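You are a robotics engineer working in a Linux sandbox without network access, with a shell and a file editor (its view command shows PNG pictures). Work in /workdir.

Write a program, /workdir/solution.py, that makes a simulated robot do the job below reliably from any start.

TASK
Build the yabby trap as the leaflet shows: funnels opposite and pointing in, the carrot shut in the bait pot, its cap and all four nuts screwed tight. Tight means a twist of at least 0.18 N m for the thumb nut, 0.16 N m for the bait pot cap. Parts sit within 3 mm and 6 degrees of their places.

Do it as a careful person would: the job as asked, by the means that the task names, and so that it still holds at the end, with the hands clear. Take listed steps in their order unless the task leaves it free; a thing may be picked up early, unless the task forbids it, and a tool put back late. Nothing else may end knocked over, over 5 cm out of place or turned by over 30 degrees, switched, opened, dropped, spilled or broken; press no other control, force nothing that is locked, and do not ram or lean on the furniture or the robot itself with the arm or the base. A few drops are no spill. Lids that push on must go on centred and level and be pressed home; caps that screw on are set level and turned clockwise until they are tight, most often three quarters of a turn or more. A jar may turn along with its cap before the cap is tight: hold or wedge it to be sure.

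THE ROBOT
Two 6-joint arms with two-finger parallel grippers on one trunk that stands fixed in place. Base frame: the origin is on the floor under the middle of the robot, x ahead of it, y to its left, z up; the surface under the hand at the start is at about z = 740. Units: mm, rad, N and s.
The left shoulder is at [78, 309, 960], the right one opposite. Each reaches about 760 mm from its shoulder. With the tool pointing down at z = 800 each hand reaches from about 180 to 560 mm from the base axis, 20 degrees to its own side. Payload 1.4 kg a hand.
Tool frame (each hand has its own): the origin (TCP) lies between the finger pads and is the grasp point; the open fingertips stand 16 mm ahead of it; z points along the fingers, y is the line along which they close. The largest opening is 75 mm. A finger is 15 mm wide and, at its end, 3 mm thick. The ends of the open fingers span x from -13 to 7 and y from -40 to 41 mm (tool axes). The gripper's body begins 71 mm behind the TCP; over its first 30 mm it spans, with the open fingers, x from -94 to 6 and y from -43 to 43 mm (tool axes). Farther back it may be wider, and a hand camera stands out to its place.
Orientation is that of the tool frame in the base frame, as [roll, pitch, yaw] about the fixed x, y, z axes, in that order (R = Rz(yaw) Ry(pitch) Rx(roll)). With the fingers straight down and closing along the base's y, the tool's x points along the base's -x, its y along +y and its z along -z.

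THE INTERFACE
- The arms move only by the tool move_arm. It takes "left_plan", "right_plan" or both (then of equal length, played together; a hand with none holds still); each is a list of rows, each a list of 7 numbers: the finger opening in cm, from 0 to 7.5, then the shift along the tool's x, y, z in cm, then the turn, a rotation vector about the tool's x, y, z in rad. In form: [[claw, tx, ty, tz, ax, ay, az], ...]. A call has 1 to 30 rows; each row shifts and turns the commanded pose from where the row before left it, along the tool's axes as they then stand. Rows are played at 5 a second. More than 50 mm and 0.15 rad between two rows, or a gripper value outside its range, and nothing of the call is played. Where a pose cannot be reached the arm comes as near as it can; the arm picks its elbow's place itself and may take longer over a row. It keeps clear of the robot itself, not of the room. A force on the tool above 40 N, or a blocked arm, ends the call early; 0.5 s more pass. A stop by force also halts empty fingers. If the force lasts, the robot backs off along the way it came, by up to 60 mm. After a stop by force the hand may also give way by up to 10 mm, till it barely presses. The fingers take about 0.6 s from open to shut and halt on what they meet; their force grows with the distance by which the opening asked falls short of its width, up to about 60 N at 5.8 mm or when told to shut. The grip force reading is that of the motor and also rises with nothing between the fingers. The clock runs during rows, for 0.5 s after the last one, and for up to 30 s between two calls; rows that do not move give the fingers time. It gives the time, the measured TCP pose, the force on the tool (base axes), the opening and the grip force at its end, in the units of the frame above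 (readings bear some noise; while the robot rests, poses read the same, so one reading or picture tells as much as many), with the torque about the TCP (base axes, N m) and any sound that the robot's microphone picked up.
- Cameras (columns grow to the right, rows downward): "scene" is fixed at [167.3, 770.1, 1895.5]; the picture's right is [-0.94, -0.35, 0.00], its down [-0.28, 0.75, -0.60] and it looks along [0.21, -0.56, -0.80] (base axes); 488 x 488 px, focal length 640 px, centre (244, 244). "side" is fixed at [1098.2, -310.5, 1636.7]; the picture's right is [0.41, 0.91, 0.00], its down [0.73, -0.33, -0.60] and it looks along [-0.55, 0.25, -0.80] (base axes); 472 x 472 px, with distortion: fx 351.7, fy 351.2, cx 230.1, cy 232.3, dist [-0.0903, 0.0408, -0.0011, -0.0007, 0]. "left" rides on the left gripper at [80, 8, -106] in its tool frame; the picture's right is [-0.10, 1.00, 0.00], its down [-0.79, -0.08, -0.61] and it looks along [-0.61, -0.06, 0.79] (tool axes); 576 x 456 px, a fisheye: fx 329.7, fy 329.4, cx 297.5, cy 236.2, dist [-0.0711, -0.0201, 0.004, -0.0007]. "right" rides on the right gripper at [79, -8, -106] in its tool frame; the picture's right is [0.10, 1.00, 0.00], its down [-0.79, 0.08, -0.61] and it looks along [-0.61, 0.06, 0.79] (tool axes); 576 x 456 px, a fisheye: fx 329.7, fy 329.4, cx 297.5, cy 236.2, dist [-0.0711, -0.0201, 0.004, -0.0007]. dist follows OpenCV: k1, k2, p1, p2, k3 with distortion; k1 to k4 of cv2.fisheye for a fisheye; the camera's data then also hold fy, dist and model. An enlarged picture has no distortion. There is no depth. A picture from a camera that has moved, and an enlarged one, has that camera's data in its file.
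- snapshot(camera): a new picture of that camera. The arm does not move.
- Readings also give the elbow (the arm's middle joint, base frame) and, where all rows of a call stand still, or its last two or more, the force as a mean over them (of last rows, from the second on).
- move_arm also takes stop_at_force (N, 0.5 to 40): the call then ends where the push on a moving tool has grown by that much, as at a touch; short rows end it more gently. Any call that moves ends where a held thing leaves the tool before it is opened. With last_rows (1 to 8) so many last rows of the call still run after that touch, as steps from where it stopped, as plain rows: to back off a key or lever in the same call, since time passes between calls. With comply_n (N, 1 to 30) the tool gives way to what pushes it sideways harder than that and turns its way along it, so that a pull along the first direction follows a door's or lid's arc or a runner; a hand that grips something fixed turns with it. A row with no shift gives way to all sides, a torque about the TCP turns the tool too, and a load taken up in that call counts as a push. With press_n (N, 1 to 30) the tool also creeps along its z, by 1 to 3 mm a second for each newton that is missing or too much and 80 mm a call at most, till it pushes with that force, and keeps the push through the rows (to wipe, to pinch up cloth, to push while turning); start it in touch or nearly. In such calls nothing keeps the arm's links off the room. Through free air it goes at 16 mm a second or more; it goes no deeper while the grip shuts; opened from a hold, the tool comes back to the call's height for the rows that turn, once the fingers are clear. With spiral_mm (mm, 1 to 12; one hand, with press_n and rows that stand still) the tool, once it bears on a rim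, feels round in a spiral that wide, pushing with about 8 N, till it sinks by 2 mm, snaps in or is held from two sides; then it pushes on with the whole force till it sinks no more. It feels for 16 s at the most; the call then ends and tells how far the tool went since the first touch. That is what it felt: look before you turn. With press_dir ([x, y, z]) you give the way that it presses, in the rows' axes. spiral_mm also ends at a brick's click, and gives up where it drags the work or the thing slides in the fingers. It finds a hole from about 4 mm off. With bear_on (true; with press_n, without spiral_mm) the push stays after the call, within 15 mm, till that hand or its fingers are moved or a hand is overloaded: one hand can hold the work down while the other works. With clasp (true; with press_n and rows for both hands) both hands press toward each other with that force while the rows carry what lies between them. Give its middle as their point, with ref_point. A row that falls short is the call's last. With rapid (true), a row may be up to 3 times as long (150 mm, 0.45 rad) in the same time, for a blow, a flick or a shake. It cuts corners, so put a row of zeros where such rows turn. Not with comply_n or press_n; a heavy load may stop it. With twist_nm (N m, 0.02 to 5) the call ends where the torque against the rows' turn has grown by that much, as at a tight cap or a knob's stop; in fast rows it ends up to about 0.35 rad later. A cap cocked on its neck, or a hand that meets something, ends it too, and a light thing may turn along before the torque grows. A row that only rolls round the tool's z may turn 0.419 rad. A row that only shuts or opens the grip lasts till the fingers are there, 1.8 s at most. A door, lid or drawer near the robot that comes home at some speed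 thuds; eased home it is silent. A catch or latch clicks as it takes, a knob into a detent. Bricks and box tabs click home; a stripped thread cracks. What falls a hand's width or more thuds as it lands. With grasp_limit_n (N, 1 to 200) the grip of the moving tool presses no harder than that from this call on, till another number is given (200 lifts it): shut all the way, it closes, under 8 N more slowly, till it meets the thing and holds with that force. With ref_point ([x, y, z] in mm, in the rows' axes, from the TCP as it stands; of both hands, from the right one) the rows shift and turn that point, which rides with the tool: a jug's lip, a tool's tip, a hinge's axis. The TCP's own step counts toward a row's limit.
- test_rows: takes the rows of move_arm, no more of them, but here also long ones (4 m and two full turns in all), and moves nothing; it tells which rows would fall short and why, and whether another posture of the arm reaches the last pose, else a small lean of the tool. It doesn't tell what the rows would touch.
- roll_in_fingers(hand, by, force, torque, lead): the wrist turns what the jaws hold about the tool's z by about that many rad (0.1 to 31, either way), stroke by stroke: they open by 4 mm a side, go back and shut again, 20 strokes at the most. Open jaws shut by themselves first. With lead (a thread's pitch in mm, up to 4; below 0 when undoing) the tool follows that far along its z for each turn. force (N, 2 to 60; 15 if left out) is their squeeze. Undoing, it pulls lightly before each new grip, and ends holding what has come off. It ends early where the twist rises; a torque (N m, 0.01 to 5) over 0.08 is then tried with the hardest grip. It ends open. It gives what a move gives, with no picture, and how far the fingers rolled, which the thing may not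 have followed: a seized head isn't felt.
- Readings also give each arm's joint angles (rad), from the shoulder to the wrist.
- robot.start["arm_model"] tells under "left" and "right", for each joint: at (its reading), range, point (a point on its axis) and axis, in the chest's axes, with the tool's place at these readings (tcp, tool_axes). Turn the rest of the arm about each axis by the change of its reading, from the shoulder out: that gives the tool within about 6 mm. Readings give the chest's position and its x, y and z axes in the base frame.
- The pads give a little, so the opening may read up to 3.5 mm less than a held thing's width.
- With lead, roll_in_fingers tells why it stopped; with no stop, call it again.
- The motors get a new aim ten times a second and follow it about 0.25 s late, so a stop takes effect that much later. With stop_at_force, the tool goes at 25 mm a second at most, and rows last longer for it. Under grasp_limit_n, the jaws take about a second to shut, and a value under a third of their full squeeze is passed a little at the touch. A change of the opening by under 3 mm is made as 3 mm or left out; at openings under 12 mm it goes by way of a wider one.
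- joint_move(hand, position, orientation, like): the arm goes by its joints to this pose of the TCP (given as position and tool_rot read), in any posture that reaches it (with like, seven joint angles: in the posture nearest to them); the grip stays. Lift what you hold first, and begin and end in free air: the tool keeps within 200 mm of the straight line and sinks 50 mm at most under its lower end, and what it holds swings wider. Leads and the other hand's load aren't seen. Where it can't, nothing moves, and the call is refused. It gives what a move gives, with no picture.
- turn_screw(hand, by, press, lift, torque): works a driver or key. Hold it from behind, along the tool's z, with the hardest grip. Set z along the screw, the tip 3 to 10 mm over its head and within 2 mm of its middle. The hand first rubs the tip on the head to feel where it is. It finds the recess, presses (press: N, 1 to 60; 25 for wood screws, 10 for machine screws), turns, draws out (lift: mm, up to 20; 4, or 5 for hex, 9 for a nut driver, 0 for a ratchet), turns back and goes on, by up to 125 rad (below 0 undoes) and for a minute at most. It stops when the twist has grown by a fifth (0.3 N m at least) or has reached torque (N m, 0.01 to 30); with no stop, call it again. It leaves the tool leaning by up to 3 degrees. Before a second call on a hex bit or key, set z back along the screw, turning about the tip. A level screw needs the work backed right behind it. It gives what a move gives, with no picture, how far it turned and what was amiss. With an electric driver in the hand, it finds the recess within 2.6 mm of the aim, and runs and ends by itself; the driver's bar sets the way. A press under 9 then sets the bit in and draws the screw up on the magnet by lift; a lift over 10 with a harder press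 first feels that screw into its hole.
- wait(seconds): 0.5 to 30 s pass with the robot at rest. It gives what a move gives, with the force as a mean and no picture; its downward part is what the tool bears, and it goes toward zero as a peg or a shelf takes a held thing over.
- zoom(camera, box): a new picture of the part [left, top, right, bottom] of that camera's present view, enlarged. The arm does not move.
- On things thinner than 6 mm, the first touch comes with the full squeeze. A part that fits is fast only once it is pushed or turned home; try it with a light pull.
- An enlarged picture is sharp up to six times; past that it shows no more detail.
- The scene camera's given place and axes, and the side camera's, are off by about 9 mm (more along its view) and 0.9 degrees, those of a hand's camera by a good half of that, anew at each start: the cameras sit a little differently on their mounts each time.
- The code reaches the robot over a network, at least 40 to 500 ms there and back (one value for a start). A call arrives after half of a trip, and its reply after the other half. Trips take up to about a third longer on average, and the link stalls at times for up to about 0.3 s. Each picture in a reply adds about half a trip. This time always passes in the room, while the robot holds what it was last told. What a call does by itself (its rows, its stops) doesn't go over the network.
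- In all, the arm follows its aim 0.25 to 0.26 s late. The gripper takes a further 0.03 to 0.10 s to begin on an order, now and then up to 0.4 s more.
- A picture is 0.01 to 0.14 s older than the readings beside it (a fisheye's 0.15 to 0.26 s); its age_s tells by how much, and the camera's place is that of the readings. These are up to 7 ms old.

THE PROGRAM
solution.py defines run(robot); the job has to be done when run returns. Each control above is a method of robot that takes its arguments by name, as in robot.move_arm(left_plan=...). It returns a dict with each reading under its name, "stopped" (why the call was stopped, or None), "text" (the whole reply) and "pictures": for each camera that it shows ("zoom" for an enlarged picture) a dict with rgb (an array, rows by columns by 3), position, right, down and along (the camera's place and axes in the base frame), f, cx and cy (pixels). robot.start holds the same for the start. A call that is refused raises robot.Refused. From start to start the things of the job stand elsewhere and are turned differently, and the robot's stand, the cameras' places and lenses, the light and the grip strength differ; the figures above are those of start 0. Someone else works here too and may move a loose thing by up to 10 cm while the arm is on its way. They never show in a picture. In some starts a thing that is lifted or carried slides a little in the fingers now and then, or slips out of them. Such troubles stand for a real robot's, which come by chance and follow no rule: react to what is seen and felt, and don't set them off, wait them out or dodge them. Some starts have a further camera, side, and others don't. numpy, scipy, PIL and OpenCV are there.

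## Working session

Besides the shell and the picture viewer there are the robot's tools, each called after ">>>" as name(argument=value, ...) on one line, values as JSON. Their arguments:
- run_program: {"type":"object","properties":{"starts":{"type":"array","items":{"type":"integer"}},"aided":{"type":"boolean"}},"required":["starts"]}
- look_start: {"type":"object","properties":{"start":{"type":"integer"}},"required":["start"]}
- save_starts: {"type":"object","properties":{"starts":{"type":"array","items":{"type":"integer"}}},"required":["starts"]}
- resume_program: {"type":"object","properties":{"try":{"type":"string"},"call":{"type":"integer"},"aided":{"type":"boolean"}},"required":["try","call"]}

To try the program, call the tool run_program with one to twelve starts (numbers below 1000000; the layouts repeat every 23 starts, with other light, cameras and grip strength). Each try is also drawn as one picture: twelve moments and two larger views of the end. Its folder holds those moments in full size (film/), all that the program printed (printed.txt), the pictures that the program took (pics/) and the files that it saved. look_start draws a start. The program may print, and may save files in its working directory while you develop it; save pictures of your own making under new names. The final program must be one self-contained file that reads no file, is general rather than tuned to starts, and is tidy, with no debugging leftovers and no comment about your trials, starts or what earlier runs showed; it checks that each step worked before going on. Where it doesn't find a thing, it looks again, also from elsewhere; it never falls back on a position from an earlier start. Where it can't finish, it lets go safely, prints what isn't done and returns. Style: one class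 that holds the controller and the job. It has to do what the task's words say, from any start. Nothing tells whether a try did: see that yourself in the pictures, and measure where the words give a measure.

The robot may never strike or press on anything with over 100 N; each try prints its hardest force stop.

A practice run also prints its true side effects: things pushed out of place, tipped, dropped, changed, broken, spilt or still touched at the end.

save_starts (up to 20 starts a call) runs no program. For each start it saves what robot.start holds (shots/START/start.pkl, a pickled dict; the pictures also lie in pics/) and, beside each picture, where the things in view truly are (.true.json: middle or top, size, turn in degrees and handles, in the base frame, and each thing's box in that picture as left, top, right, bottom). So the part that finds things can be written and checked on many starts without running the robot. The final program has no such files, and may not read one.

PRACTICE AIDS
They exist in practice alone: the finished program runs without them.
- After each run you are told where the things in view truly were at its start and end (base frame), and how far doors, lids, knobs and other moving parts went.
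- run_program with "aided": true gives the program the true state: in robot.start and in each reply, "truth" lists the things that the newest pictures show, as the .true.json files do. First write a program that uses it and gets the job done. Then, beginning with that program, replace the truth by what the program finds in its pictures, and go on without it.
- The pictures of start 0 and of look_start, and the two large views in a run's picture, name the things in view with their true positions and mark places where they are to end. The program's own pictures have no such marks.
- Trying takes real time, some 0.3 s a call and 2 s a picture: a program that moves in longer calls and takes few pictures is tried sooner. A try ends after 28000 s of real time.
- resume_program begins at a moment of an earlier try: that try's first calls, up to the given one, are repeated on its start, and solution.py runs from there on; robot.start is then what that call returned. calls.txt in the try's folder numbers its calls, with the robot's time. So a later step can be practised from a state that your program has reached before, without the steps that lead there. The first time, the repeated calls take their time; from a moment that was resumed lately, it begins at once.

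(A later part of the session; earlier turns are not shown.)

```bash
cd /workdir; cat src/a_geometry.py src/b_vision.py
```

```text
"""Builds the yabby trap with two soft arms and the cameras on their hands.

One Kalman filter holds the errors of both arms, the mounts of the cameras and the place of
every part; it is fed by fitting edge models of the parts to pictures.  The base is drawn into
the reach of both arms.  Each part is then picked, measured in the hand, felt into its seat and
checked in a picture.  Lengths are in mm, angles in rad, forces in N.
"""
import itertools
import math
from types import SimpleNamespace

import cv2
import numpy as np
from scipy.optimize import linear_sum_assignment
from scipy.sparse.csgraph import dijkstra

PI = math.pi
TABLE = 740.0


# ------------------------------------------------------------------ rigid motions

def spin(axis, angle):
    """Pose(s) turned about the x (0), y (1) or z (2) axis."""
    angle = np.asarray(angle, float)
    pose = np.tile(np.eye(4), angle.shape + (1, 1))
    i, j = (axis + 1) % 3, (axis + 2) % 3
    pose[..., i, i] = pose[..., j, j] = np.cos(angle)
    pose[..., j, i] = np.sin(angle)
    pose[..., i, j] = -np.sin(angle)
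    return pose


def shift(x=0.0, y=0.0, z=0.0):
    """Pose(s) shifted along the axes."""
    x, y, z = np.broadcast_arrays(x, y, z)
    pose = np.tile(np.eye(4), x.shape + (1, 1))
    pose[..., 0, 3], pose[..., 1, 3], pose[..., 2, 3] = x, y, z
    return pose


def inverse(pose):
    return np.linalg.inv(pose)


def motion(vector):
    """The pose of a rotation vector and a shift."""
    pose = shift(*vector[3:])
    pose[:3, :3] = cv2.Rodrigues(np.array(vector[:3], float))[0]
    return pose


def twist(pose):
    """The rotation vector and the shift of a pose."""
    turn = pose[:3, :3]
    axis = np.array([turn[2, 1] - turn[1, 2], turn[0, 2] - turn[2, 0], turn[1, 0] - turn[0, 1]]) / 2
    sine = np.linalg.norm(axis)
    angle = math.atan2(sine, (np.trace(turn) - 1) / 2)
    axis = axis * angle / max(sine, 1e-12) if angle < 3 else cv2.Rodrigues(turn)[0].ravel()
    return np.r_[axis, pose[:3, 3]]


def adjoint(pose):
    """Carries a twist from a body's own axes into those that its pose is given in."""
    turn = pose[:3, :3]
    return np.block([[turn, np.zeros((3, 3))], [np.cross(pose[:3, 3], turn.T).T, turn]])


def carry(pose, points):
    """Points given in a body's axes, in the axes that its pose(s) is given in."""
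    return np.asarray(points, float) @ np.swapaxes(pose[..., :3, :3], -1, -2) + pose[..., None, :3, 3]


def heading(pose):
    return math.atan2(pose[1, 0], pose[0, 0])


def wrap(angle, period=2 * PI):
    return (angle + period / 2) % period - period / 2


def length(vectors):
    return np.sqrt((np.asarray(vectors) ** 2).sum(-1))


def on_table(x, y, yaw=0.0):
    return shift(x, y, TABLE) @ spin(2, yaw)


def between(start, goal, steps):
    """Poses on the straight way to a goal."""
    turn, way = twist(inverse(start) @ goal)[:3], goal[:3, 3] - start[:3, 3]
    return np.array([shift(*(way * part)) @ start @ motion(np.r_[turn * part, 0, 0, 0])
                     for part in np.arange(1, steps + 1) / steps])


# ------------------------------------------------------------------ the arms

SIDE = {"left": 1, "right": -1}
OTHER = {"left": "right", "right": "left"}
DOWN = spin(1, PI)
UPPER_ARM, FOREARM, FOREARM_BEND = 264.0, math.hypot(245, 60), math.atan2(60, 245)
FLANGE_TO_TOOL = np.array([44.0, 0.0, 166.3])
LOWEST = np.array([-2.583, -1.536, FOREARM_BEND + 0.15, -1.536, 0.035, -2.059])
HIGHEST = np.array([3.019, 2.059, 3.054, 1.536, 3.107, 2.059])
STIFFNESS = np.array([80.0, 80.0, 80.0, 10.0, 10.0, 10.0]) * 1000
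FRICTION_LAG = np.array([5.0, 10.5, 5.0, 5.0, 6.0, 5.5]) / 1000
LEVERS = np.array([450, 450, 350, 220, 170, 110])
PLAY = 0.0011
# Typical values and spreads of a joint's offset, play, flex by torque, and backlash by way and by load.
JOINT_ERRORS = np.array([[0] * 6, [0] * 6, [0, 0.7, 1, 6, 3, 0], [-2.3, -0.5, -0.3, 0, -0.7, -0.4],
                         [0, 0, 0, 1, 0.7, 0]]) / 1000
JOINT_SPREADS = np.array([[16] * 6, [PLAY * 1000] * 6, [0.01, 0.7, 1, 4, 4, 0.01], [1.2] + [0.5] * 5,
                          [0.01, 0.01, 0.01, 1, 1, 0.01]]) / 1000
LINK_WEIGHTS = ((1, (0, 0, 130), 15.0), (2, (-50, 0, 120), 10.0), (3, (0, 0, 40), 4.5),
                (4, (0, 0, 20), 4.0), (5, (0, 0, 70), 7.5))


def links(hand, joints):
    """Poses of the six links and of the tool."""
    side, q = SIDE[hand], np.moveaxis(np.asarray(joints, float), -1, 0)
    steps = (shift(60, 300 * side, 960) @ spin(2, -side * q[0]), shift(20) @ spin(1, q[1]),
             shift(z=UPPER_ARM) @ spin(1, q[2]), shift(-60, 0, 245) @ spin(1, q[3]),
             shift(z=74) @ spin(0, side * (PI / 2 - q[4])), spin(2, -side * q[5]), shift(*FLANGE_TO_TOOL))
    return list(itertools.accumulate(steps, np.matmul))


def solve(hand, tool):
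    """Joint angles for tool pose(s), and how far they stay inside their limits."""
    side, turn = SIDE[hand], tool[..., :3, :3]
    wrist = tool[..., :3, 3] - turn @ FLANGE_TO_TOOL - [60, 300 * side, 960]
    bearing = np.arctan2(wrist[..., 1], wrist[..., 0])
    local = spin(2, -bearing)[..., :3, :3] @ turn
    pitch = wrap(np.arctan2(local[..., 0, 2], local[..., 2, 2]) - 2.5) + 2.5
    lean = -np.arcsin(np.clip(local[..., 1, 2], -1, 1))
    rest = (spin(0, -lean) @ spin(1, -pitch))[..., :3, :3] @ local
    roll = np.arctan2(rest[..., 1, 0], rest[..., 0, 0])
    out = length(wrist[..., :2]) - 20 - 74 * np.sin(pitch)
    up = wrist[..., 2] - 74 * np.cos(pitch)
    cosine = (out ** 2 + up ** 2 - UPPER_ARM ** 2 - FOREARM ** 2) / (2 * UPPER_ARM * FOREARM)
    bend = np.arccos(np.clip(cosine, -1, 1))
    shoulder = np.arctan2(out, up) - np.arctan2(FOREARM * np.sin(bend), UPPER_ARM + FOREARM * np.cos(bend))
    elbow = bend + FOREARM_BEND
    joints = np.stack([-side * bearing, shoulder, elbow, pitch - shoulder - elbow,
                       PI / 2 - side * lean, -side * roll], -1)
    return joints, np.minimum(joints - LOWEST, HIGHEST - joints).min(-1)


def out_from(hand, pose):
    """How far pose(s) lie from the upright axis of a shoulder."""
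    return length(pose[..., :2, 3] - [60, 300 * SIDE[hand]])


def joint_twists(hand, frames):
    """Column by column, the twist that each joint gives to the tool, in the room's axes."""
    side = SIDE[hand]
    axes = np.stack([sign * frame[..., :3, k] for frame, k, sign in
                     zip(frames, (2, 1, 1, 1, 0, 2), (-side, 1, 1, 1, -side, -side))], -1)
    points = np.stack([frame[..., :3, 3] for frame in frames[:6]], -1)
    return np.concatenate([axes, np.cross(points, axes, axis=-2)], -2)


def point_rates(twists, point):
    """How a point moves with each of the twists (3 rows)."""
    return np.cross(twists[..., :3, :], point[..., None], axis=-2) + twists[..., 3:, :]


def own_weight(hand, frames):
    """The torque of the arm's weight on each joint, in N m."""
    twists, torque = joint_twists(hand, frames), 0.0
    for link, centre, weight in LINK_WEIGHTS:
        rising = point_rates(twists, carry(frames[link], [centre])[..., 0, :])[..., 2, :]
        torque = torque - weight * rising * (np.arange(6) <= link)
    return torque / 1000


def chain(start, end, radius, spacing=None):
    """Balls (x, y, z, radius) along a line."""
    count = int(length(np.subtract(end, start)) / (spacing or radius)) + 2
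    return np.c_[np.linspace(start, end, count), np.full(count, radius)]


FINGER_Z = np.array([14.9, 5.0, -12.0, -25.0, -40.0, -52.0, -62.0])
FINGER_THICKNESS = np.array([1.75, 3.44, 6.34, 11.63, 17.79, 22.43, 22.71])


def finger_balls():
    """Balls that fill the finger on the tool's +y side when the hand is shut."""
    rows = []
    for z, radius, back in ((12.5, 2.2, -8), (8, 2.5, -13), (3, 2.9, -18), (-3, 3.3, -24), (-10, 4, -31),
                            (-18, 5.5, -40), (-28, 8, -53), (-40, 11, -76), (-54, 13, -104)):
        rows.append(chain((8 - radius, radius - 0.6, z), (back + radius, radius - 0.6, z), radius, 2.4 * radius))
    return np.vstack(rows)


FINGER = finger_balls()
PALM = np.vstack([chain((x, -38, -86), (x, 38, -86), 17, 26) for x in (-10, -33, -56, -79)]
                 + [chain((-44, 0, -115), (-44, 0, -190), 34)])
CAMERA = np.vstack([chain((x, 0, z), (x, 16, z), 8, 17) for x, z in ((88, -108), (95, -117), (86, -124))]
                   + [chain((76, 8, -120), (-10, 0, -133), 8, 16)])
ARM = ((1, chain((0, 0, 60), (0, 0, 264), 48)), (2, chain((-45, 0, 0), (-60, 0, 245), 46)),
       (3, np.array([[-45.0, 0, 74, 42], [0, 0, 74, 40]])))


def hand_balls(hand, gap):
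    """Balls that fill a hand, in the tool's axes; the camera's come last."""
    finger = FINGER + [0, gap / 2, 0, 0]
    return np.vstack([finger, finger * [1, -1, 1, 1], PALM, CAMERA * [1, SIDE[hand], 1, 1]])


def rough_hand_balls(hand, gap):
    """A few large balls that hold a hand."""
    return np.array([[0, 0, 4, gap / 2 + 14], [-15, 0, -25, gap / 2 + 24], [-25, 0, -72, gap / 2 + 38],
                     [-75, 0, -72, gap / 2 + 38], [-44, 0, -140, 42], [-44, 0, -190, 40],
                     [88, 8 * SIDE[hand], -116, 22], [50, 0, -125, 20], [15, 0, -130, 20]])


def carry_balls(pose, balls):
    centres = carry(pose, balls[..., :3])
    return np.concatenate([centres, np.broadcast_to(balls[..., 3:], centres.shape[:-1] + (1,))], -1)


def arm_balls(hand, joints, tool_balls):
    frames = links(hand, joints)
    return np.concatenate([carry_balls(frames[link], balls) for link, balls in ARM + ((6, tool_balls),)], -2)


# ------------------------------------------------------------------ shapes of the parts

SLABS = np.array([[1, 0, 0], [0, 1, 0], [0, 0, 1], [0.7071, 0.7071, 0], [0.7071, -0.7071, 0]])
ROD_SPAN, ROD_TOP, POST_HEIGHT, WALL_LENGTH, WALL_HEIGHT = 112.0, 142.0, 112.0, 210.0, 105.0
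POT_TOP, SOCKET_FLOOR, RIM_THICKNESS, GRIP_HEIGHT = 46.2, 10.0, 6.5, 36.0
POST_TOP = SOCKET_FLOOR + POST_HEIGHT
QUARTERS = spin(2, np.arange(4) * PI / 2)
CORNERS = QUARTERS @ shift(ROD_SPAN, ROD_SPAN)
SLOTS = QUARTERS @ shift(0, -ROD_SPAN, 16)
RACK_SLOTS = shift(0, np.array([-79.0, -25.0, 29.0, 83.0]), 8) @ spin(0, 0.04)


def block(low, high, pose=np.eye(4)):
    """A solid: its pose, and its half widths across the five SLABS."""
    half = np.subtract(high, low) / 2
    return pose @ shift(*np.add(low, half)), np.r_[half, [(half[0] + half[1]) * 0.7071] * 2]


def drum(radius, bottom, top, pose=np.eye(4)):
    return pose @ shift(z=(bottom + top) / 2), np.array([radius, radius, (top - bottom) / 2, radius, radius])


def circle(radius, count=24):
    angles = np.arange(count) * 2 * PI / count
    return np.c_[np.cos(angles), np.sin(angles)] * radius * (1 + (PI / count) ** 2 / 3)


def rectangle(half_x, half_y=None):
    return np.array([[1, 1], [-1, 1], [-1, -1], [1, -1]]) * [half_x, half_y or half_x]


def prism(outline, bottom, top, pose=np.eye(4), creases="", parts="tbv"):
    """Edges of a prism whose outline has the material on its left.

    An edge is five rows: its two ends, the normals of its two faces, and whether it also shows
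    between two lit faces.  The letters name the top, the bottom and the upright edges.
    """
    edges, count = [], len(outline)
    along = np.roll(outline, -1, 0) - outline
    normals = np.c_[along[:, 1], -along[:, 0], np.zeros(count)] / length(along)[:, None]
    for i in range(count):
        here, there = outline[i], outline[(i + 1) % count]
        for part, start, end, face in (("t", (*here, top), (*there, top), (0, 0, 1)),
                                       ("b", (*here, bottom), (*there, bottom), (0, 0, -1)),
                                       ("v", (*here, bottom), (*here, top), normals[i - 1])):
            hollow = part == "v" and np.cross(normals[i - 1], normals[i])[2] < 0
            if part in parts and not hollow:
                edges.append([*carry(pose, [start, end]), pose[:3, :3] @ normals[i], pose[:3, :3] @ face,
                              [part in creases] * 3])
    return edges


def shape(edges, solids, colour=None, weight=0.0, leading=((0, 0, 0),)):
    """The model of a part: edges to see it by, solids and balls that fill it, and the points that enter first."""
    balls = []
    for pose, half in solids:
        radius = min(max(half[:3].min(), 7.0), 14.0)
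        axes = [np.linspace(-span, span, int(span / radius + 1.9)) for span in np.maximum(half[:3] - radius, 0)]
        centres = carry(pose, list(itertools.product(*axes)))
        balls.append(np.c_[centres, np.full(len(centres), radius)])
    return SimpleNamespace(edges=np.array(edges, float), solids=solids, colour=colour, weight=weight,
                           leading=np.array(leading, float),
                           balls=np.vstack(balls) if balls else np.zeros((0, 4)))


def base_shape():
    edges = (prism(rectangle(127), 0, 16, creases="t") + prism(rectangle(100)[::-1], 6, 16, creases="t", parts="t")
             + prism(circle(21.6), 22, POT_TOP, parts="tv")
             + prism(circle(17.6)[::-1], 6, POT_TOP, creases="t", parts="t"))
    solids = [drum(21.6, 0, POT_TOP), block((-100, -100, 0), (100, 100, 6))]
    for quarter, corner in zip(QUARTERS, CORNERS):
        edges += prism(circle(3, 12), 22, ROD_TOP - 1, corner, parts="v")
        edges += prism(circle(2, 8), 0, ROD_TOP, corner, creases="t", parts="t")
        solids += [block((100, -127, 0), (127, 127, 16), quarter), drum(3, 16, ROD_TOP, corner)]
    return shape(edges, solids)


def post_shape():
    face = [(11, -2.5, 0), (6, -2.5, 0), (6, 2.5, 0), (11, 2.5, 0), (11, 11, 0)]
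    outline = carry(QUARTERS, face).reshape(-1, 3)[:, :2]
    edges = (prism(outline, 0, POST_HEIGHT, creases="tb")
             + prism(rectangle(3.5)[::-1], 0, POST_HEIGHT, creases="tb", parts="tb"))
    return shape(edges, [block((-11, -11, 0), (11, 11, POST_HEIGHT))], weight=1.0)


def wall_shape(funnel):
    solids = [block((-WALL_LENGTH / 2, -2, 0), (WALL_LENGTH / 2, 2, WALL_HEIGHT))]
    if funnel:
        solids.append(drum(35, 0, 20, shift(z=WALL_HEIGHT / 2) @ spin(0, -PI / 2)))
    return shape(prism(rectangle(WALL_LENGTH / 2, 1.75), 0, WALL_HEIGHT), solids, "green", 0.5,
                 [(end * WALL_LENGTH / 2, 0, 0) for end in (-1, 1)])


def rack_shape():
    """The rack, which is seen by the four walls that stand in it."""
    edges = [edge for slot in RACK_SLOTS for edge in prism(rectangle(WALL_LENGTH / 2, 1.75), 0, WALL_HEIGHT, slot)]
    solids = [block((-85, -102, 0), (85, 106, 8))] + [block((x, -95, 8), (x + 20, 99, 28)) for x in (-82, 62)]
    return shape(edges, solids, "green")


def rim_shape():
    along_x = shift(z=GRIP_HEIGHT) @ spin(1, PI / 2)
    edges = prism(rectangle(125), 0, RIM_THICKNESS) + prism(rectangle(99)[::-1], 0, RIM_THICKNESS)
    solids = [drum(13, -28, 28, along_x), drum(3, -108, 108, along_x)]
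    for quarter in QUARTERS:
        solids.append(block((99, -125, 0), (125, 125, RIM_THICKNESS), quarter))
    solids += [drum(4, RIM_THICKNESS, GRIP_HEIGHT, shift(x)) for x in (-109, 109)]
    return shape(edges, solids, "black", 2.0, CORNERS[:, :3, 3])


def lathe(profile, pose=np.eye(4), count=36):
< truncated lines 339-554 >
...  eye = inverse(pose)[:3, 3]
    start, end, first, second, crease = np.moveaxis(model.edges, 1, 0)
    sight = eye - (start + end) / 2
    lit_first, lit_second = (first * sight).sum(1) > 0, (second * sight).sum(1) > 0
    shown = (lit_first != lit_second) | (lit_first & (crease[:, 0] > 0))
    start, end, outward = start[shown], end[shown], (first + second)[shown]
    span = length(np.diff(project(picture, carry(pose, np.stack([start, end], 1))), axis=1))[:, 0]
    total = np.r_[0, np.cumsum(np.minimum(span, 2500) / min(spacing, span.sum() / 14 + 0.1))]
    marks = np.arange(0.5, total[-1], 1.0)
    edge = np.searchsorted(total, marks) - 1
    part = (marks - total[edge]) / np.diff(total)[edge]
    along = (end - start)[edge]
    points = start[edge] + along * part[:, None]
    keep = in_picture(picture, carry(pose, points), 5)
    solids = scenery.solids + [(pose @ solid, half) for solid, half in model.solids]
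    keep[keep] = ~hidden(carry(pose, points[keep]), solids, scenery.balls)
    return points[keep], (along / length(along)[:, None])[keep], outward[edge][keep]


def edge_pixels(picture, pose, edges):
    """For edge points: pixels, outward normals, rates by a twist of the part, and pixels per mm."""
    points, along, outward = edges
    pixels = project(picture, carry(pose, points))
    by_point = np.stack([project(picture, carry(pose, points + step)) - pixels for step in np.eye(3) * 0.01], -1) * 100
    tangent = np.einsum("nij,nj->ni", by_point, along)
    normals = tangent[:, ::-1] * [1, -1] / (length(tangent)[:, None] + 1e-9)
    normals *= np.where(np.einsum("ni,nij,nj->n", normals, by_point, outward) < 0, -1, 1)[:, None]
    rates = np.concatenate([np.cross(points[:, None], by_point), by_point], -1)
    return pixels, normals, rates, length(np.einsum("ni,nij->nj", normals, by_point))


def edge_strength(change):
    """From the change of the channels along an outward normal (last axis)."""
    return np.maximum(-change[..., 0], 0) if change.shape[-1] == 1 else length(change)


def nearest_edges(channels, pixels, normals, reach):
    """How far along its normal each point has a likely edge, and that edge's clearness."""
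    steps = np.arange(-reach - 2, reach + 3)
    grid = (pixels[:, None, None] + steps[:, None, None] * normals[:, None, None]
            + np.arange(-2, 3)[:, None] * (normals[:, ::-1] * [1, -1])[:, None, None]).astype(np.float32)
    grid = grid.reshape(len(pixels), -1, 2)
    values = cv2.remap(channels, grid[..., 0], grid[..., 1], cv2.INTER_LINEAR, borderMode=cv2.BORDER_REPLICATE)
    values = values.reshape(len(pixels), len(steps), 5, -1).mean(2)
    strength = edge_strength(values[:, 2:] - values[:, :-2]) / 2
    before, middle, after = strength[:, :-2], strength[:, 1:-1], strength[:, 2:]
    merit = ((middle >= before) & (middle > after) & (middle > 2.5)) * np.minimum(middle, 25) ** 0.7
    merit = merit * np.exp(-2 * (steps[2:-2] / reach) ** 2)
    best = np.arange(len(pixels)), merit.argmax(1)
    bend = np.minimum(before[best] - 2 * middle[best] + after[best], -1e-6)
    offset = best[1] - reach + np.clip((before[best] - after[best]) / bend / 2, -0.5, 0.5)
    return offset, (merit[best] > 0) * np.minimum(middle[best] / 10, 1)


def likely_twists(channels, pixels, normals, rates, spread, count):
    """Searches the spread of a part's pose; gives the best twists and the search's grain in pixels."""
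    root = np.linalg.cholesky(spread)
    across = np.einsum("ni,nij->nj", normals, rates) @ root
    sizes = np.linalg.svd(across, compute_uv=False) / math.sqrt(len(pixels))
    grain = 1.5
    while np.prod(np.maximum(1, 3 * sizes / grain)) > 5000:
        grain *= 1.2
    if sizes[0] < 1.0:
        return [np.zeros(6)], grain
    small = cv2.GaussianBlur(channels, (0, 0), max(0.3 * grain, 0.7))
    small = cv2.resize(small, None, fx=1.4 / grain, fy=1.4 / grain, interpolation=cv2.INTER_AREA)
    small = small.reshape(small.shape[:2] + (-1,))
    down, right = np.gradient(small, axis=(0, 1))
    angles = np.arange(16) * PI / 8
    maps = []
    for angle in angles:
        facing = edge_strength(right * math.cos(angle) + down * math.sin(angle))
        sideways = length(down * math.cos(angle) - right * math.sin(angle))
        clear = np.maximum(facing - sideways, 0)
        maps.append(np.pad(cv2.GaussianBlur(clear / (clear + 8), (0, 0), 0.8), 1))
    maps = np.array(maps)
    chosen = np.arange(len(pixels))[::len(pixels) // 120 + 1]
    bins = np.round(np.arctan2(normals[chosen, 1], normals[chosen, 0]) * 8 / PI).astype(int) % 16
    moves = (rates[chosen] @ root * 1.4 / grain).reshape(-1, 6).T.astype(np.float32)
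    origin = ((pixels[chosen] + 0.5) * 1.4 / grain + 1).astype(np.float32)

    def merit(draws):
        cells = (origin + (draws.astype(np.float32) @ moves).reshape(len(draws), -1, 2)).astype(np.int32)
        found = maps[bins, cells[..., 1].clip(0, maps.shape[1] - 1), cells[..., 0].clip(0, maps.shape[2] - 1)]
        return found.mean(1) * np.exp(-0.008 * (draws ** 2).sum(1))

    axes = np.linalg.svd(across, full_matrices=False)[2]
    random = np.random.default_rng(0)
    widths = 1.4 * (sizes > 0.3 * grain)
    draws = random.normal(size=(int(np.prod(np.maximum(1, 3 * sizes / grain)) * 4) + 200, 6)) * widths @ axes
    scores, best = merit(draws), []
    while len(best) < count and scores.max() > 0.6 * (best[0][1] if best else 0):
        top = draws[scores.argmax()]
        near = top + random.normal(size=(150, 6)) * np.minimum(widths, 0.5 * grain / (sizes + 1e-9)) @ axes
        near = np.vstack([top, near])
        best.append((near[merit(near).argmax()], scores.max()))
        scores[length((draws - top) @ axes.T * sizes) < 2.5 * grain] = -1
    return [root @ draw for draw, _ in best], grain


def refine(picture, model, expected, spread, pose, scenery, grain):
    """Draws a pose onto the picture's edges; the part may look a little stouter or leaner than its model."""
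    channels, prior = features(picture, model.colour), np.linalg.inv(spread)
    reaches = [int(reach) for reach in grain * 2.5 * 0.62 ** np.arange(8) if reach > 4] + [4, 3, 3]
    stout = 0.0
    for round_, reach in enumerate(reaches):
        if round_ in (0, len(reaches) - 3):
            edges = edge_points(picture, model, pose, scenery)
            if len(edges[0]) < 8:
                return None
        pixels, normals, rates, scale = edge_pixels(picture, pose, edges)
        swell = np.hypot(0.55 if model.colour else 0.25, 0.18 * scale)
        offset, clearness = nearest_edges(channels, pixels + normals * (swell * stout)[:, None], normals, reach)
        across = np.einsum("ni,nij->nj", normals, rates)
        noise = np.hypot(max(0.18 * reach, 0.5), 0.12 * scale)
        away, miss, offset = twist(inverse(expected) @ pose), offset / noise, offset + swell * stout
        for soft in (3.0, 1.5, 1.5):
            weight = clearness / noise ** 2 / (1 + (miss / soft) ** 2) ** 2 * min(1, (60 / len(miss)) ** 0.5)
            share = weight * swell / (weight @ swell ** 2 + 1)
            weighted = weight[:, None] * (across - np.outer(swell, share @ across))
            information, pull = weighted.T @ across, weighted.T @ offset
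            step = np.linalg.solve(information + prior, pull - prior @ away)
            stout = share @ (offset - across @ step)
            miss = (offset - across @ step - swell * stout) / noise
        seen = pose @ motion(np.linalg.solve(information + prior * 1e-3, pull + prior @ step * 1e-3))
        pose = pose @ motion(step)
    agrees = clearness * np.exp(-miss ** 2 / 4)
    away = twist(inverse(expected) @ pose)
    return SimpleNamespace(pose=pose, seen=seen, information=information, match=agrees.mean(), points=len(agrees),
                           surprise=math.sqrt(away @ prior @ away + stout ** 2), pixels=pixels, agrees=agrees, stout=stout)


def fit_edges(picture, model, expected, spread, scenery):
    """The pose (camera axes) near the expected one at which a part's edges best match the picture."""
    edges = edge_points(picture, model, expected, scenery)
    if len(edges[0]) < 8:
        return None
    pixels, normals, rates, _ = edge_pixels(picture, expected, edges)
    twists, grain = likely_twists(features(picture, model.colour), pixels, normals, rates, spread, 4)
    fits = [refine(picture, model, expected, spread, expected @ motion(guess), scenery, grain) for guess in twists]
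    return max(filter(None, fits), default=None,
               key=lambda fit: fit.match * min(1, fit.points / len(pixels)) ** 0.5 - 0.006 * fit.surprise ** 2)


# ------------------------------------------------------------------ first sight of things

CELL = 3.0
CELLS = np.moveaxis(np.mgrid[-150:1000:CELL, -850:850:CELL, 0:1][..., 0], 0, -1).astype(np.float32)


def mark(colour, height, width, least, yaws=(0,), doubt=4.0):
    """What shows a part in a top view, the least match that proves it, the yaws to try and the doubt in mm."""
    step = yaws[1] - yaws[0] if len(yaws) > 1 else 2e-4
    return SimpleNamespace(colour=colour, height=height, width=width, least=least, yaws=yaws, doubt=doubt,
                           sigmas=[1e-4, 1e-4, step / 2, 300, 300, 0.05])


MARKS = {"base": mark("orange", 28, 43, 0.55, np.arange(-2.5, 3) * PI / 12, 6),
         "rack": mark("green", 62, 230, 0.4, np.arange(-2, 3) * 0.2, 18),
         "rim": mark("brass", GRIP_HEIGHT, 26, 0.55, np.arange(-1, 2) * 0.2, 7),
         "cap": mark("orange", 12, 52, 0.65), "carrot": mark("orange", 24, 29, 0.65), "nut": mark("brass", 7, 26, 0.6),
         "post": mark(None, POST_HEIGHT, 22, 0.68, np.arange(3) * PI / 6)}


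def disc(diameter):
    return cv2.getStructuringElement(cv2.MORPH_ELLIPSE, (int(diameter / CELL) // 2 * 2 + 1,) * 2)


def sample(picture, channels, points):
    """The values of a picture's channels at points (camera axes)."""
    pixels = project(picture, points).astype(np.float32)
    return cv2.remap(np.ascontiguousarray(channels), pixels[..., 0], pixels[..., 1], cv2.INTER_LINEAR)


def top_view(picture, eye, height):
    """A picture laid out on a level plane over the table, and which of the CELLS it shows."""
    points = carry(inverse(eye) @ shift(z=TABLE + height), CELLS)
    return sample(picture, picture["rgb"], points), in_picture(picture, points)


def post_tops(picture, eye):
    """Pale spots that have an upright shaft under them, the likeliest first."""
    rgb, seen = top_view(picture, eye, POST_HEIGHT)
    red, _, blue = np.moveaxis(rgb.astype(np.float32) + 6, -1, 0)
    pale = cv2.morphologyEx(cv2.GaussianBlur((blue - red) / (blue + red), (0, 0), 1.2), cv2.MORPH_TOPHAT, disc(39))
    bright = cv2.GaussianBlur(blue, (0, 0), 1.5)
    pale = cv2.GaussianBlur(pale, (0, 0), 1.5) * ramp(bright / cv2.blur(blue, (15, 15)), 0.8, 1.05)
    pale *= ramp(bright, 50, 90) * cv2.erode(seen.astype(np.uint8), disc(15))
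    peaks = (pale == cv2.dilate(pale, disc(24))) & (pale > 0.008)
    if not peaks.any():
        return []
    tops = CELLS[peaks] + [0, 0, TABLE + POST_HEIGHT]
    across = np.cross(tops - eye[:3, 3], [0, 0, 1])
    rows = tops[:, None] + (across / length(across)[:, None])[:, None] * np.arange(-18, 19, 1.5)[:, None]
    shafts = np.hstack([rows - [0, 0, down] for down in range(20, 105, 6)])
    shade = sample(picture, picture["rgb"].mean(2).astype(np.float32), carry(inverse(eye), shafts))
    stripes = np.diff(np.log(shade + 10).reshape(len(tops), -1, rows.shape[1]))
    usual = np.median(stripes, 1)
    merit = np.minimum(pale[peaks], 0.06) ** 0.5 * usual.std(1) / (np.abs(stripes - usual[:, None]).mean((1, 2)) + 0.03)
    return [(*tops[k, :2], 0.0) for k in np.argsort(-merit) if merit[k] > 0.18]


def guesses(picture, eye, kind):
    """Places and yaws at which a picture suggests a part, the likeliest first."""
    if kind == "post":
        return post_tops(picture, eye)
    sign, found = MARKS[kind], []
    rgb, seen = top_view(picture, eye, sign.height)
    orange = seen & (likeness(rgb, "orange") > 0.6)
    mask = seen & (likeness(rgb, sign.colour) > 0.5) & (orange == (sign.colour == "orange"))
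    mask = cv2.morphologyEx(mask.astype(np.uint8), cv2.MORPH_OPEN, np.ones((2, 2)), anchor=(0, 0))
    mask = cv2.morphologyEx(mask, cv2.MORPH_CLOSE, disc(sign.width / 3.5))
    for contour in cv2.findContours(mask, cv2.RETR_EXTERNAL, cv2.CHAIN_APPROX_NONE)[0]:
        rim = CELLS[contour[:, 0, 1], contour[:, 0, 0], :2]
        middle, sides, angle = cv2.minAreaRect(rim)
        misfit = abs(min(sides) + CELL - sign.width) / sign.width
        if misfit > 0.35:
            continue
        yaw = 0.0
        if kind == "rim":
            yaw, misfit = math.radians(angle + 90 * (sides[1] > sides[0])), abs(max(sides) - 56)
        elif kind == "rack":
            funnels = orange & (cv2.fillConvexPoly(np.zeros_like(mask), cv2.convexHull(contour), 1) > 0)
            if not funnels.any():
                continue
            x, y = CELLS[funnels].mean(0)[:2] - middle
            yaw = math.atan2(-x, y)
        found.append((misfit, (*middle, yaw)))
    return [guess for _, guess in sorted(found)]


def hull_of(cells):
    hull = cv2.convexHull(cv2.findNonZero(cells.astype(np.uint8)))
    return cv2.fillConvexPoly(np.zeros(cells.shape, np.uint8), hull, 1) > 0


def cell_of(points):
    """The index of the cells under points."""
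    index = np.round((points[..., :2] - CELLS[0, 0, :2]) / CELL).astype(int).clip(0, np.array(CELLS.shape[:2]) - 1)
    return index[..., 0], index[..., 1]


def bare_table(picture, eye, inside):
    """The cells in which a picture shows the same plain surface as inside a patch of the table."""
    rgb, seen = top_view(picture, eye, 0)
    if (seen & inside).sum() < 2000:
        return np.zeros(seen.shape, bool)
    logs = np.log(rgb.astype(np.float32) + 6)
    tint = cv2.blur(logs[..., :2] - logs[..., 1:], (3, 3))
    step = cv2.morphologyEx(cv2.medianBlur(logs[..., 1], 3), cv2.MORPH_GRADIENT, disc(15))
    plain = (length(tint - np.median(tint[seen & inside], 0)) < 0.06) & (step < np.median(step[seen & inside]) + 0.07)
    labels = cv2.connectedComponents(cv2.morphologyEx((plain & seen).astype(np.uint8), cv2.MORPH_OPEN, disc(24)))[1]
    return np.isin(labels, labels[inside]) & (labels > 0)


def table_depth(views, things):
    """For each cell, how far it lies inside the table's working area; from (picture, eye) pairs and the things' places.

    The area ends at the table's edge and behind the things, where the leaflet stands.
    """
    inside = np.zeros(CELLS.shape[:2], bool)
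    inside[cell_of(things)] = True
    inside = hull_of(inside)
    bare = np.sum([bare_table(*view, inside) for view in views], 0) >= 2
    near = np.min([length(CELLS[..., :2] - [60, 300 * side]) for side in SIDE.values()], 0) < 430
    table = (hull_of(inside | bare) & hull_of(inside | near)).astype(np.uint8)
    return (cv2.distanceTransform(table, cv2.DIST_L2, 5) - cv2.distanceTransform(1 - table, cv2.DIST_L2, 5)) * CELL
```

```bash
cd /workdir; sed -n 335,484p src/a_geometry.py; sed -n 1,75p src/b_vision.py
```

```text
    return shape(edges, solids, "black", 2.0, CORNERS[:, :3, 3])


def lathe(profile, pose=np.eye(4), count=36):
    """Outline edges of a convex body turned from (radius, height) pairs that rise."""
    profile = np.array([(0, profile[0][1]), *profile, (0, profile[-1][1])], float)
    slope = np.diff(profile, axis=0)
    normals = np.c_[slope[:, 1], np.zeros(len(slope)), -slope[:, 0]] / length(slope)[:, None]
    corners = np.c_[profile[:, 0] * (1 + (PI / count) ** 2 / 3), np.zeros(len(profile)), profile[:, 1]]
    edges, none = [], np.zeros(3)
    for k in range(count):
        before, here, middle, there = pose @ spin(2, (k + np.array([-0.5, 0, 0.5, 1])) * 2 * PI / count)
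        points, faces = carry(here, corners), normals @ middle[:3, :3].T
        for i in range(1, len(profile) - 1):
            edges.append([points[i], carry(there, corners)[i], faces[i - 1], faces[i], none])
            if i < len(profile) - 2:
                edges.append([points[i], points[i + 1], before[:3, :3] @ normals[i], faces[i], none])
    return edges


def round_shape(profile, colour, weight):
    radius, height = np.max(profile, 0)
    return shape(lathe(profile), [drum(radius, 0, height)], colour, weight)


def fingers_shape(gap):
    """The outlines of the two fingers as the hand's own camera sees them."""
    edges = []
    for side in (-1, 1):
        outer = np.c_[7.87 + (16 - FINGER_Z) * 0.011, gap / 2 + FINGER_THICKNESS, FINGER_Z]
        inner = np.array([[-50, gap / 2 + 1.94, -33.2], [-5.36, gap / 2 - 0.81, 14.9], [7.87, gap / 2 - 0.81, 14.9]])
        for line, outward in ((outer, side), (inner, -side)):
            line = line * [1, side, 1]
            edges += [[start, end, (-1, outward * 0.01, 1), (1, 0, -1), (1, 1, 1)] for start, end in zip(line, line[1:])]
    return shape(edges, [])


SHAPES = {"base": base_shape(), "post": post_shape(), "mesh wall": wall_shape(False),
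          "funnel wall": wall_shape(True), "rack": rack_shape(), "rim": rim_shape(), "fingers": fingers_shape(75),
          "nut": round_shape(((13.1, 2.4), (13.1, 12.4)), "brass", 0.4),
          "cap": round_shape(((25.9, 0), (25.9, 22.7), (24.2, 24.4)), "orange", 0.2),
          "carrot": round_shape(((13.0, 0), (14.6, 9.4), (14.5, 47.5), (13.6, 48.6)), "orange", 0.3)}
KIT = {"base": 1, "rack": 1, "rim": 1, "cap": 1, "carrot": 1, "nut": 4, "post": 4, "mesh wall": 2, "funnel wall": 2}
ROUND = ("nut", "cap", "carrot")
SHELF = (block((-70, -440, 770), (160, 440, 862)), drum(45, 860, 1900))
SQUARE = block((-127, -127, 0), (127, 127, ROD_TOP))
LAYER = block((-200, -900, TABLE), (1000, 900, TABLE + ROD_TOP))


def room_between(solids, balls, far=45.0):
    """The least room, up to a far limit, between the solids and the balls (last two axes)."""
    flat = balls.reshape(-1, 4)
    room = np.full(len(flat), far)
    for pose, half in solids:
        extent = np.abs(pose[:3, :3]) @ half[:3] + far
        near = np.flatnonzero(flat[:, 2] - flat[:, 3] < pose[2, 3] + extent[2])
        for axis in (1, 0):
            near = near[np.abs(flat[near, axis] - pose[axis, 3]) - flat[near, 3] < extent[axis]]
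        if len(near):
            beyond = np.abs((flat[near, :3] - pose[:3, 3]) @ (pose[:3, :3] @ SLABS.T)) - half
            distance = np.maximum(length(np.maximum(beyond[:, :3], 0)), beyond.max(1))
            room[near] = np.minimum(room[near], distance - flat[near, 3])
    return room.reshape(balls.shape[:-1]).min(-1)


def room_to_balls(others, balls):
    """The least room between two sets of balls; the second may have further leading axes."""
    square = ((balls[..., :3] ** 2).sum(-1)[..., None] - 2 * balls[..., :3] @ others[:, :3].T
              + (others[:, :3] ** 2).sum(-1))
    return (np.sqrt(np.maximum(square, 0)) - others[:, 3] - balls[..., 3:]).min((-1, -2))


def hidden(points, solids, balls):
    """Which points (camera axes) lie behind the solids or the balls."""
    distance = length(points)
    rays = points / distance[:, None]
    depth = rays @ balls[:, :3].T
    aside = length(balls[:, :3]) ** 2 - depth ** 2
    covered = ((aside < balls[:, 3] ** 2) & (depth > 0) & (depth < distance[:, None] + balls[:, 3] / 2)).any(1)
    for pose, half in solids:
        normals = pose[:3, :3] @ SLABS.T
        inner = half - 0.4
        if half[3] == half[0]:
            inner = inner * [0.92, 0.92, 1, 0.92, 0.92]
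        rate, middle = rays @ normals + 1e-9, pose[:3, 3] @ normals
        first, second = (middle - inner) / rate, (middle + inner) / rate
        enter, leave = np.minimum(first, second).max(1), np.maximum(first, second).min(1)
        covered |= (enter < leave) & (leave > 0) & (enter < distance)
    return covered


# ------------------------------------------------------------------ how the parts are held and where they go

PAD = np.array([[1.0, 0.0, 9.0]])
BACK_OFF = 60.0
UPRIGHT_REACH = 430.0
SLIDE = (0.01, 0.03, 0.01, 1.0, 0.1, 2.0)  # sigmas of a part's creep in the fingers
NUDGE = (0, 0, 0.002, 0.5, 0.5, 0)  # sigmas of the base's creep on the table
TIGHT = 380.0  # the twist in N mm that a nut or the cap has to stand
ALL_ROUND, BOTH_WAYS = np.arange(24) * PI / 12, (0, PI)
TILTS = np.radians([0, 10, 20, 30, 37, 44, 50])
WALL_PINCH = WALL_HEIGHT - 9


def grasps(points, yaws, tilts, best_tilt, leans=(0.0,)):
    """Tool poses in a part's axes that put the pads on one of the points (x, z, cost), and their costs."""
    rows = np.array([(*point, yaw, tilt, lean) for point in points for yaw in yaws for tilt in tilts for lean in leans])
    x, z, cost, yaw, tilt, lean = rows.T
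    poses = spin(2, yaw) @ shift(x, 0, z) @ spin(0, lean) @ spin(1, -tilt) @ DOWN @ shift(*-PAD[0])
    return poses, cost + 2 * (tilt - best_tilt) ** 2 + 2 * lean ** 2


def hold(grasp_set, width, opening, lift, squeeze=200, clear_of=()):
    """A way to hold a part: the grasps, the fingers' gap on it and before it, and how far it is first lifted."""
    poses, costs = grasp_set
    hands = np.vstack([hand_balls(hand, opening) for hand in SIDE])
    room = np.min([room_between(clear_of, carry_balls(poses @ shift(z=-back), hands)) for back in (0, 30, 60)], 0)
    return SimpleNamespace(grasps=poses[room > 6], costs=(costs + 3 / room)[room > 6], width=width, opening=opening,
                           lift=lift, squeeze=squeeze)


def seats(places, height, yaws, contact):
    """Place by place, the poses on the base that suit a part, and the height at which it first touches."""
    poses = (places @ shift(z=height))[:, None] @ spin(2, np.array(yaws, float))
    return SimpleNamespace(places=poses, contact=contact, rise=contact + 25 - poses[0, 0, 2, 3])


WALL_HOLD = hold(grasps([(x, WALL_PINCH, abs(x) / 80) for x in (0, -25, 25, -50, -70)], BOTH_WAYS, TILTS[:6], 0.35),
                 3, 26, 45)
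HOLDS = {"nut": hold(grasps([(0, 9.5, 0)], ALL_ROUND, TILTS, 0), 24, 48, 35),
         "cap": hold(grasps([(0, 17, 0)], ALL_ROUND, TILTS, 0), 51, 75, 35),
         "upright cap": hold(grasps([(0, 17, 0)], ALL_ROUND, [0], 0), 51, 75, 35),
         "carrot": hold(grasps([(0, 45, 0)], ALL_ROUND, TILTS, 0), 28, 54, 35, 20),
         "post": hold(grasps([(0, 80, 0), (0, 95, 0.2), (0, 105, 0.5)], ALL_ROUND[::6], np.r_[TILTS, 0.98, 1.08], 0.45),
                      22, 48, 30),
         "mesh wall": WALL_HOLD, "funnel wall": WALL_HOLD,
         "give wall": hold(grasps([(-70, WALL_PINCH, 0)], BOTH_WAYS, TILTS[4:5], 0), 3, 26, 45),
         "take wall": hold(grasps([(-50, WALL_PINCH, 0)], BOTH_WAYS, TILTS[5:6], 0), 3, 30, 0),
         "rim": hold(grasps([(x, GRIP_HEIGHT, abs(x) / 60) for x in (0, -10)], BOTH_WAYS, TILTS[:6], 0.2,
                            np.radians(np.arange(-50, 51, 10))), 25, 48, 30),
         "wire": hold(grasps([(x, GRIP_HEIGHT - 1, 0) for x in (-60, -80)], BOTH_WAYS, TILTS, 0.5), 5, 34, 0),
         "base": hold(grasps([(0, 36, 0)], ALL_ROUND, TILTS, 0.5), 43, 75, 0, clear_of=SHAPES["base"].solids[1:])}
MIDDLE = np.eye(4)[None]
# In the leaflet's order.  The rim's handle runs along the funnel walls.
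SEATS = {"carrot": seats(MIDDLE, 20, ALL_ROUND, POT_TOP), "cap": seats(MIDDLE, POT_TOP - 1, ALL_ROUND, POT_TOP),
         "post": seats(CORNERS, SOCKET_FLOOR, ALL_ROUND[::6], ROD_TOP),
         "mesh wall": seats(SLOTS[1::2], 0, BOTH_WAYS, POST_TOP), "funnel wall": seats(SLOTS[::2], 0, [0], POST_TOP),
         "rim": seats(MIDDLE, POST_TOP, BOTH_WAYS, ROD_TOP), "nut": seats(CORNERS, 135.5, ALL_ROUND, ROD_TOP)}
THREADS = {"nut": SimpleNamespace(pitch=1.0, home=130.0, grasp=grasps([(0, 11.5, 0)], [0], [0], 0)[0][0]),
           "cap": SimpleNamespace(pitch=4.0, home=38.0, grasp=grasps([(0, 17, 0)], [0], [0], 0)[0][0])}


# ------------------------------------------------------------------ pictures

def camera_pose(picture):
    pose = shift(*picture["position"])
    left, _, right = np.linalg.svd(np.array([picture["right"], picture["down"], picture["along"]]).T)
    pose[:3, :3] = left @ right
    return pose


def project(picture, points):
    """Pixels (column, row) of points given in the camera's axes."""
    aside = length(points[..., :2]) + 1e-9
    angle = np.arctan2(aside, points[..., 2])
    terms = picture.get("dist")
    if picture.get("model") == "fisheye":
        angle = np.minimum(angle, 1.5)
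        radius = angle * np.polyval([*terms[::-1], 1], angle ** 2)
    else:
        radius = np.tan(np.minimum(angle, 1.45))
        if terms is not None:
            square = np.minimum(radius ** 2, 1.2)
            radius = radius * (1 + terms[0] * square + terms[1] * square ** 2)
    focal = [picture["f"], picture.get("fy", picture["f"])]
    return points[..., :2] * (radius / aside)[..., None] * focal + [picture["cx"] - 0.5, picture["cy"] - 0.5]


def in_picture(picture, points, border=3):
    rows, columns = picture["rgb"].shape[:2]
    pixels = project(picture, points)
    inside = (pixels > border).all(-1) & (pixels < [columns - 1 - border, rows - 1 - border]).all(-1)
    return inside & (points[..., 2] > 0.48 * length(points))


def ramp(values, low, high):
    return np.clip((values - low) / (high - low), 0, 1)


def likeness(rgb, colour):
    """From 0 to 1, how much each pixel has the colour."""
    red, green, blue = np.moveaxis(rgb.astype(np.float32) + 6, -1, 0)
    if colour == "green":
        return ramp((green - red) / (green + red), -0.04, 0.22)
    if colour == "orange":
        return ramp((red - green) / (red + green), 0.08, 0.32)
    if colour == "brass":
        return ramp((green - blue) / (green + blue), 0.14, 0.42)
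    return ramp(-np.maximum(np.maximum(red, green), blue), -170, -70)


def features(picture, colour):
    """The channels in which a part's edges are sought."""
    cache = picture.setdefault("features", {})
    if colour not in cache:
        rgb = picture["rgb"].astype(np.float32)
        if colour:
            cache[colour] = (likeness(rgb, colour) * 100)[..., None]
        else:
            red, green, blue = np.moveaxis(rgb, -1, 0)
            cache[colour] = np.dstack([rgb.mean(2), red - blue, green - (red + blue) / 2])
    return cache[colour]


def edge_points(picture, model, pose, scenery, spacing=7.0):
    """Points on the edges of a part (own axes) that show at this pose (camera axes).

    Returned with the edges' directions and a direction that leads out of the part.
    """
    eye = inverse(pose)[:3, 3]
    start, end, first, second, crease = np.moveaxis(model.edges, 1, 0)
    sight = eye - (start + end) / 2
    lit_first, lit_second = (first * sight).sum(1) > 0, (second * sight).sum(1) > 0
    shown = (lit_first != lit_second) | (lit_first & (crease[:, 0] > 0))
    start, end, outward = start[shown], end[shown], (first + second)[shown]
```

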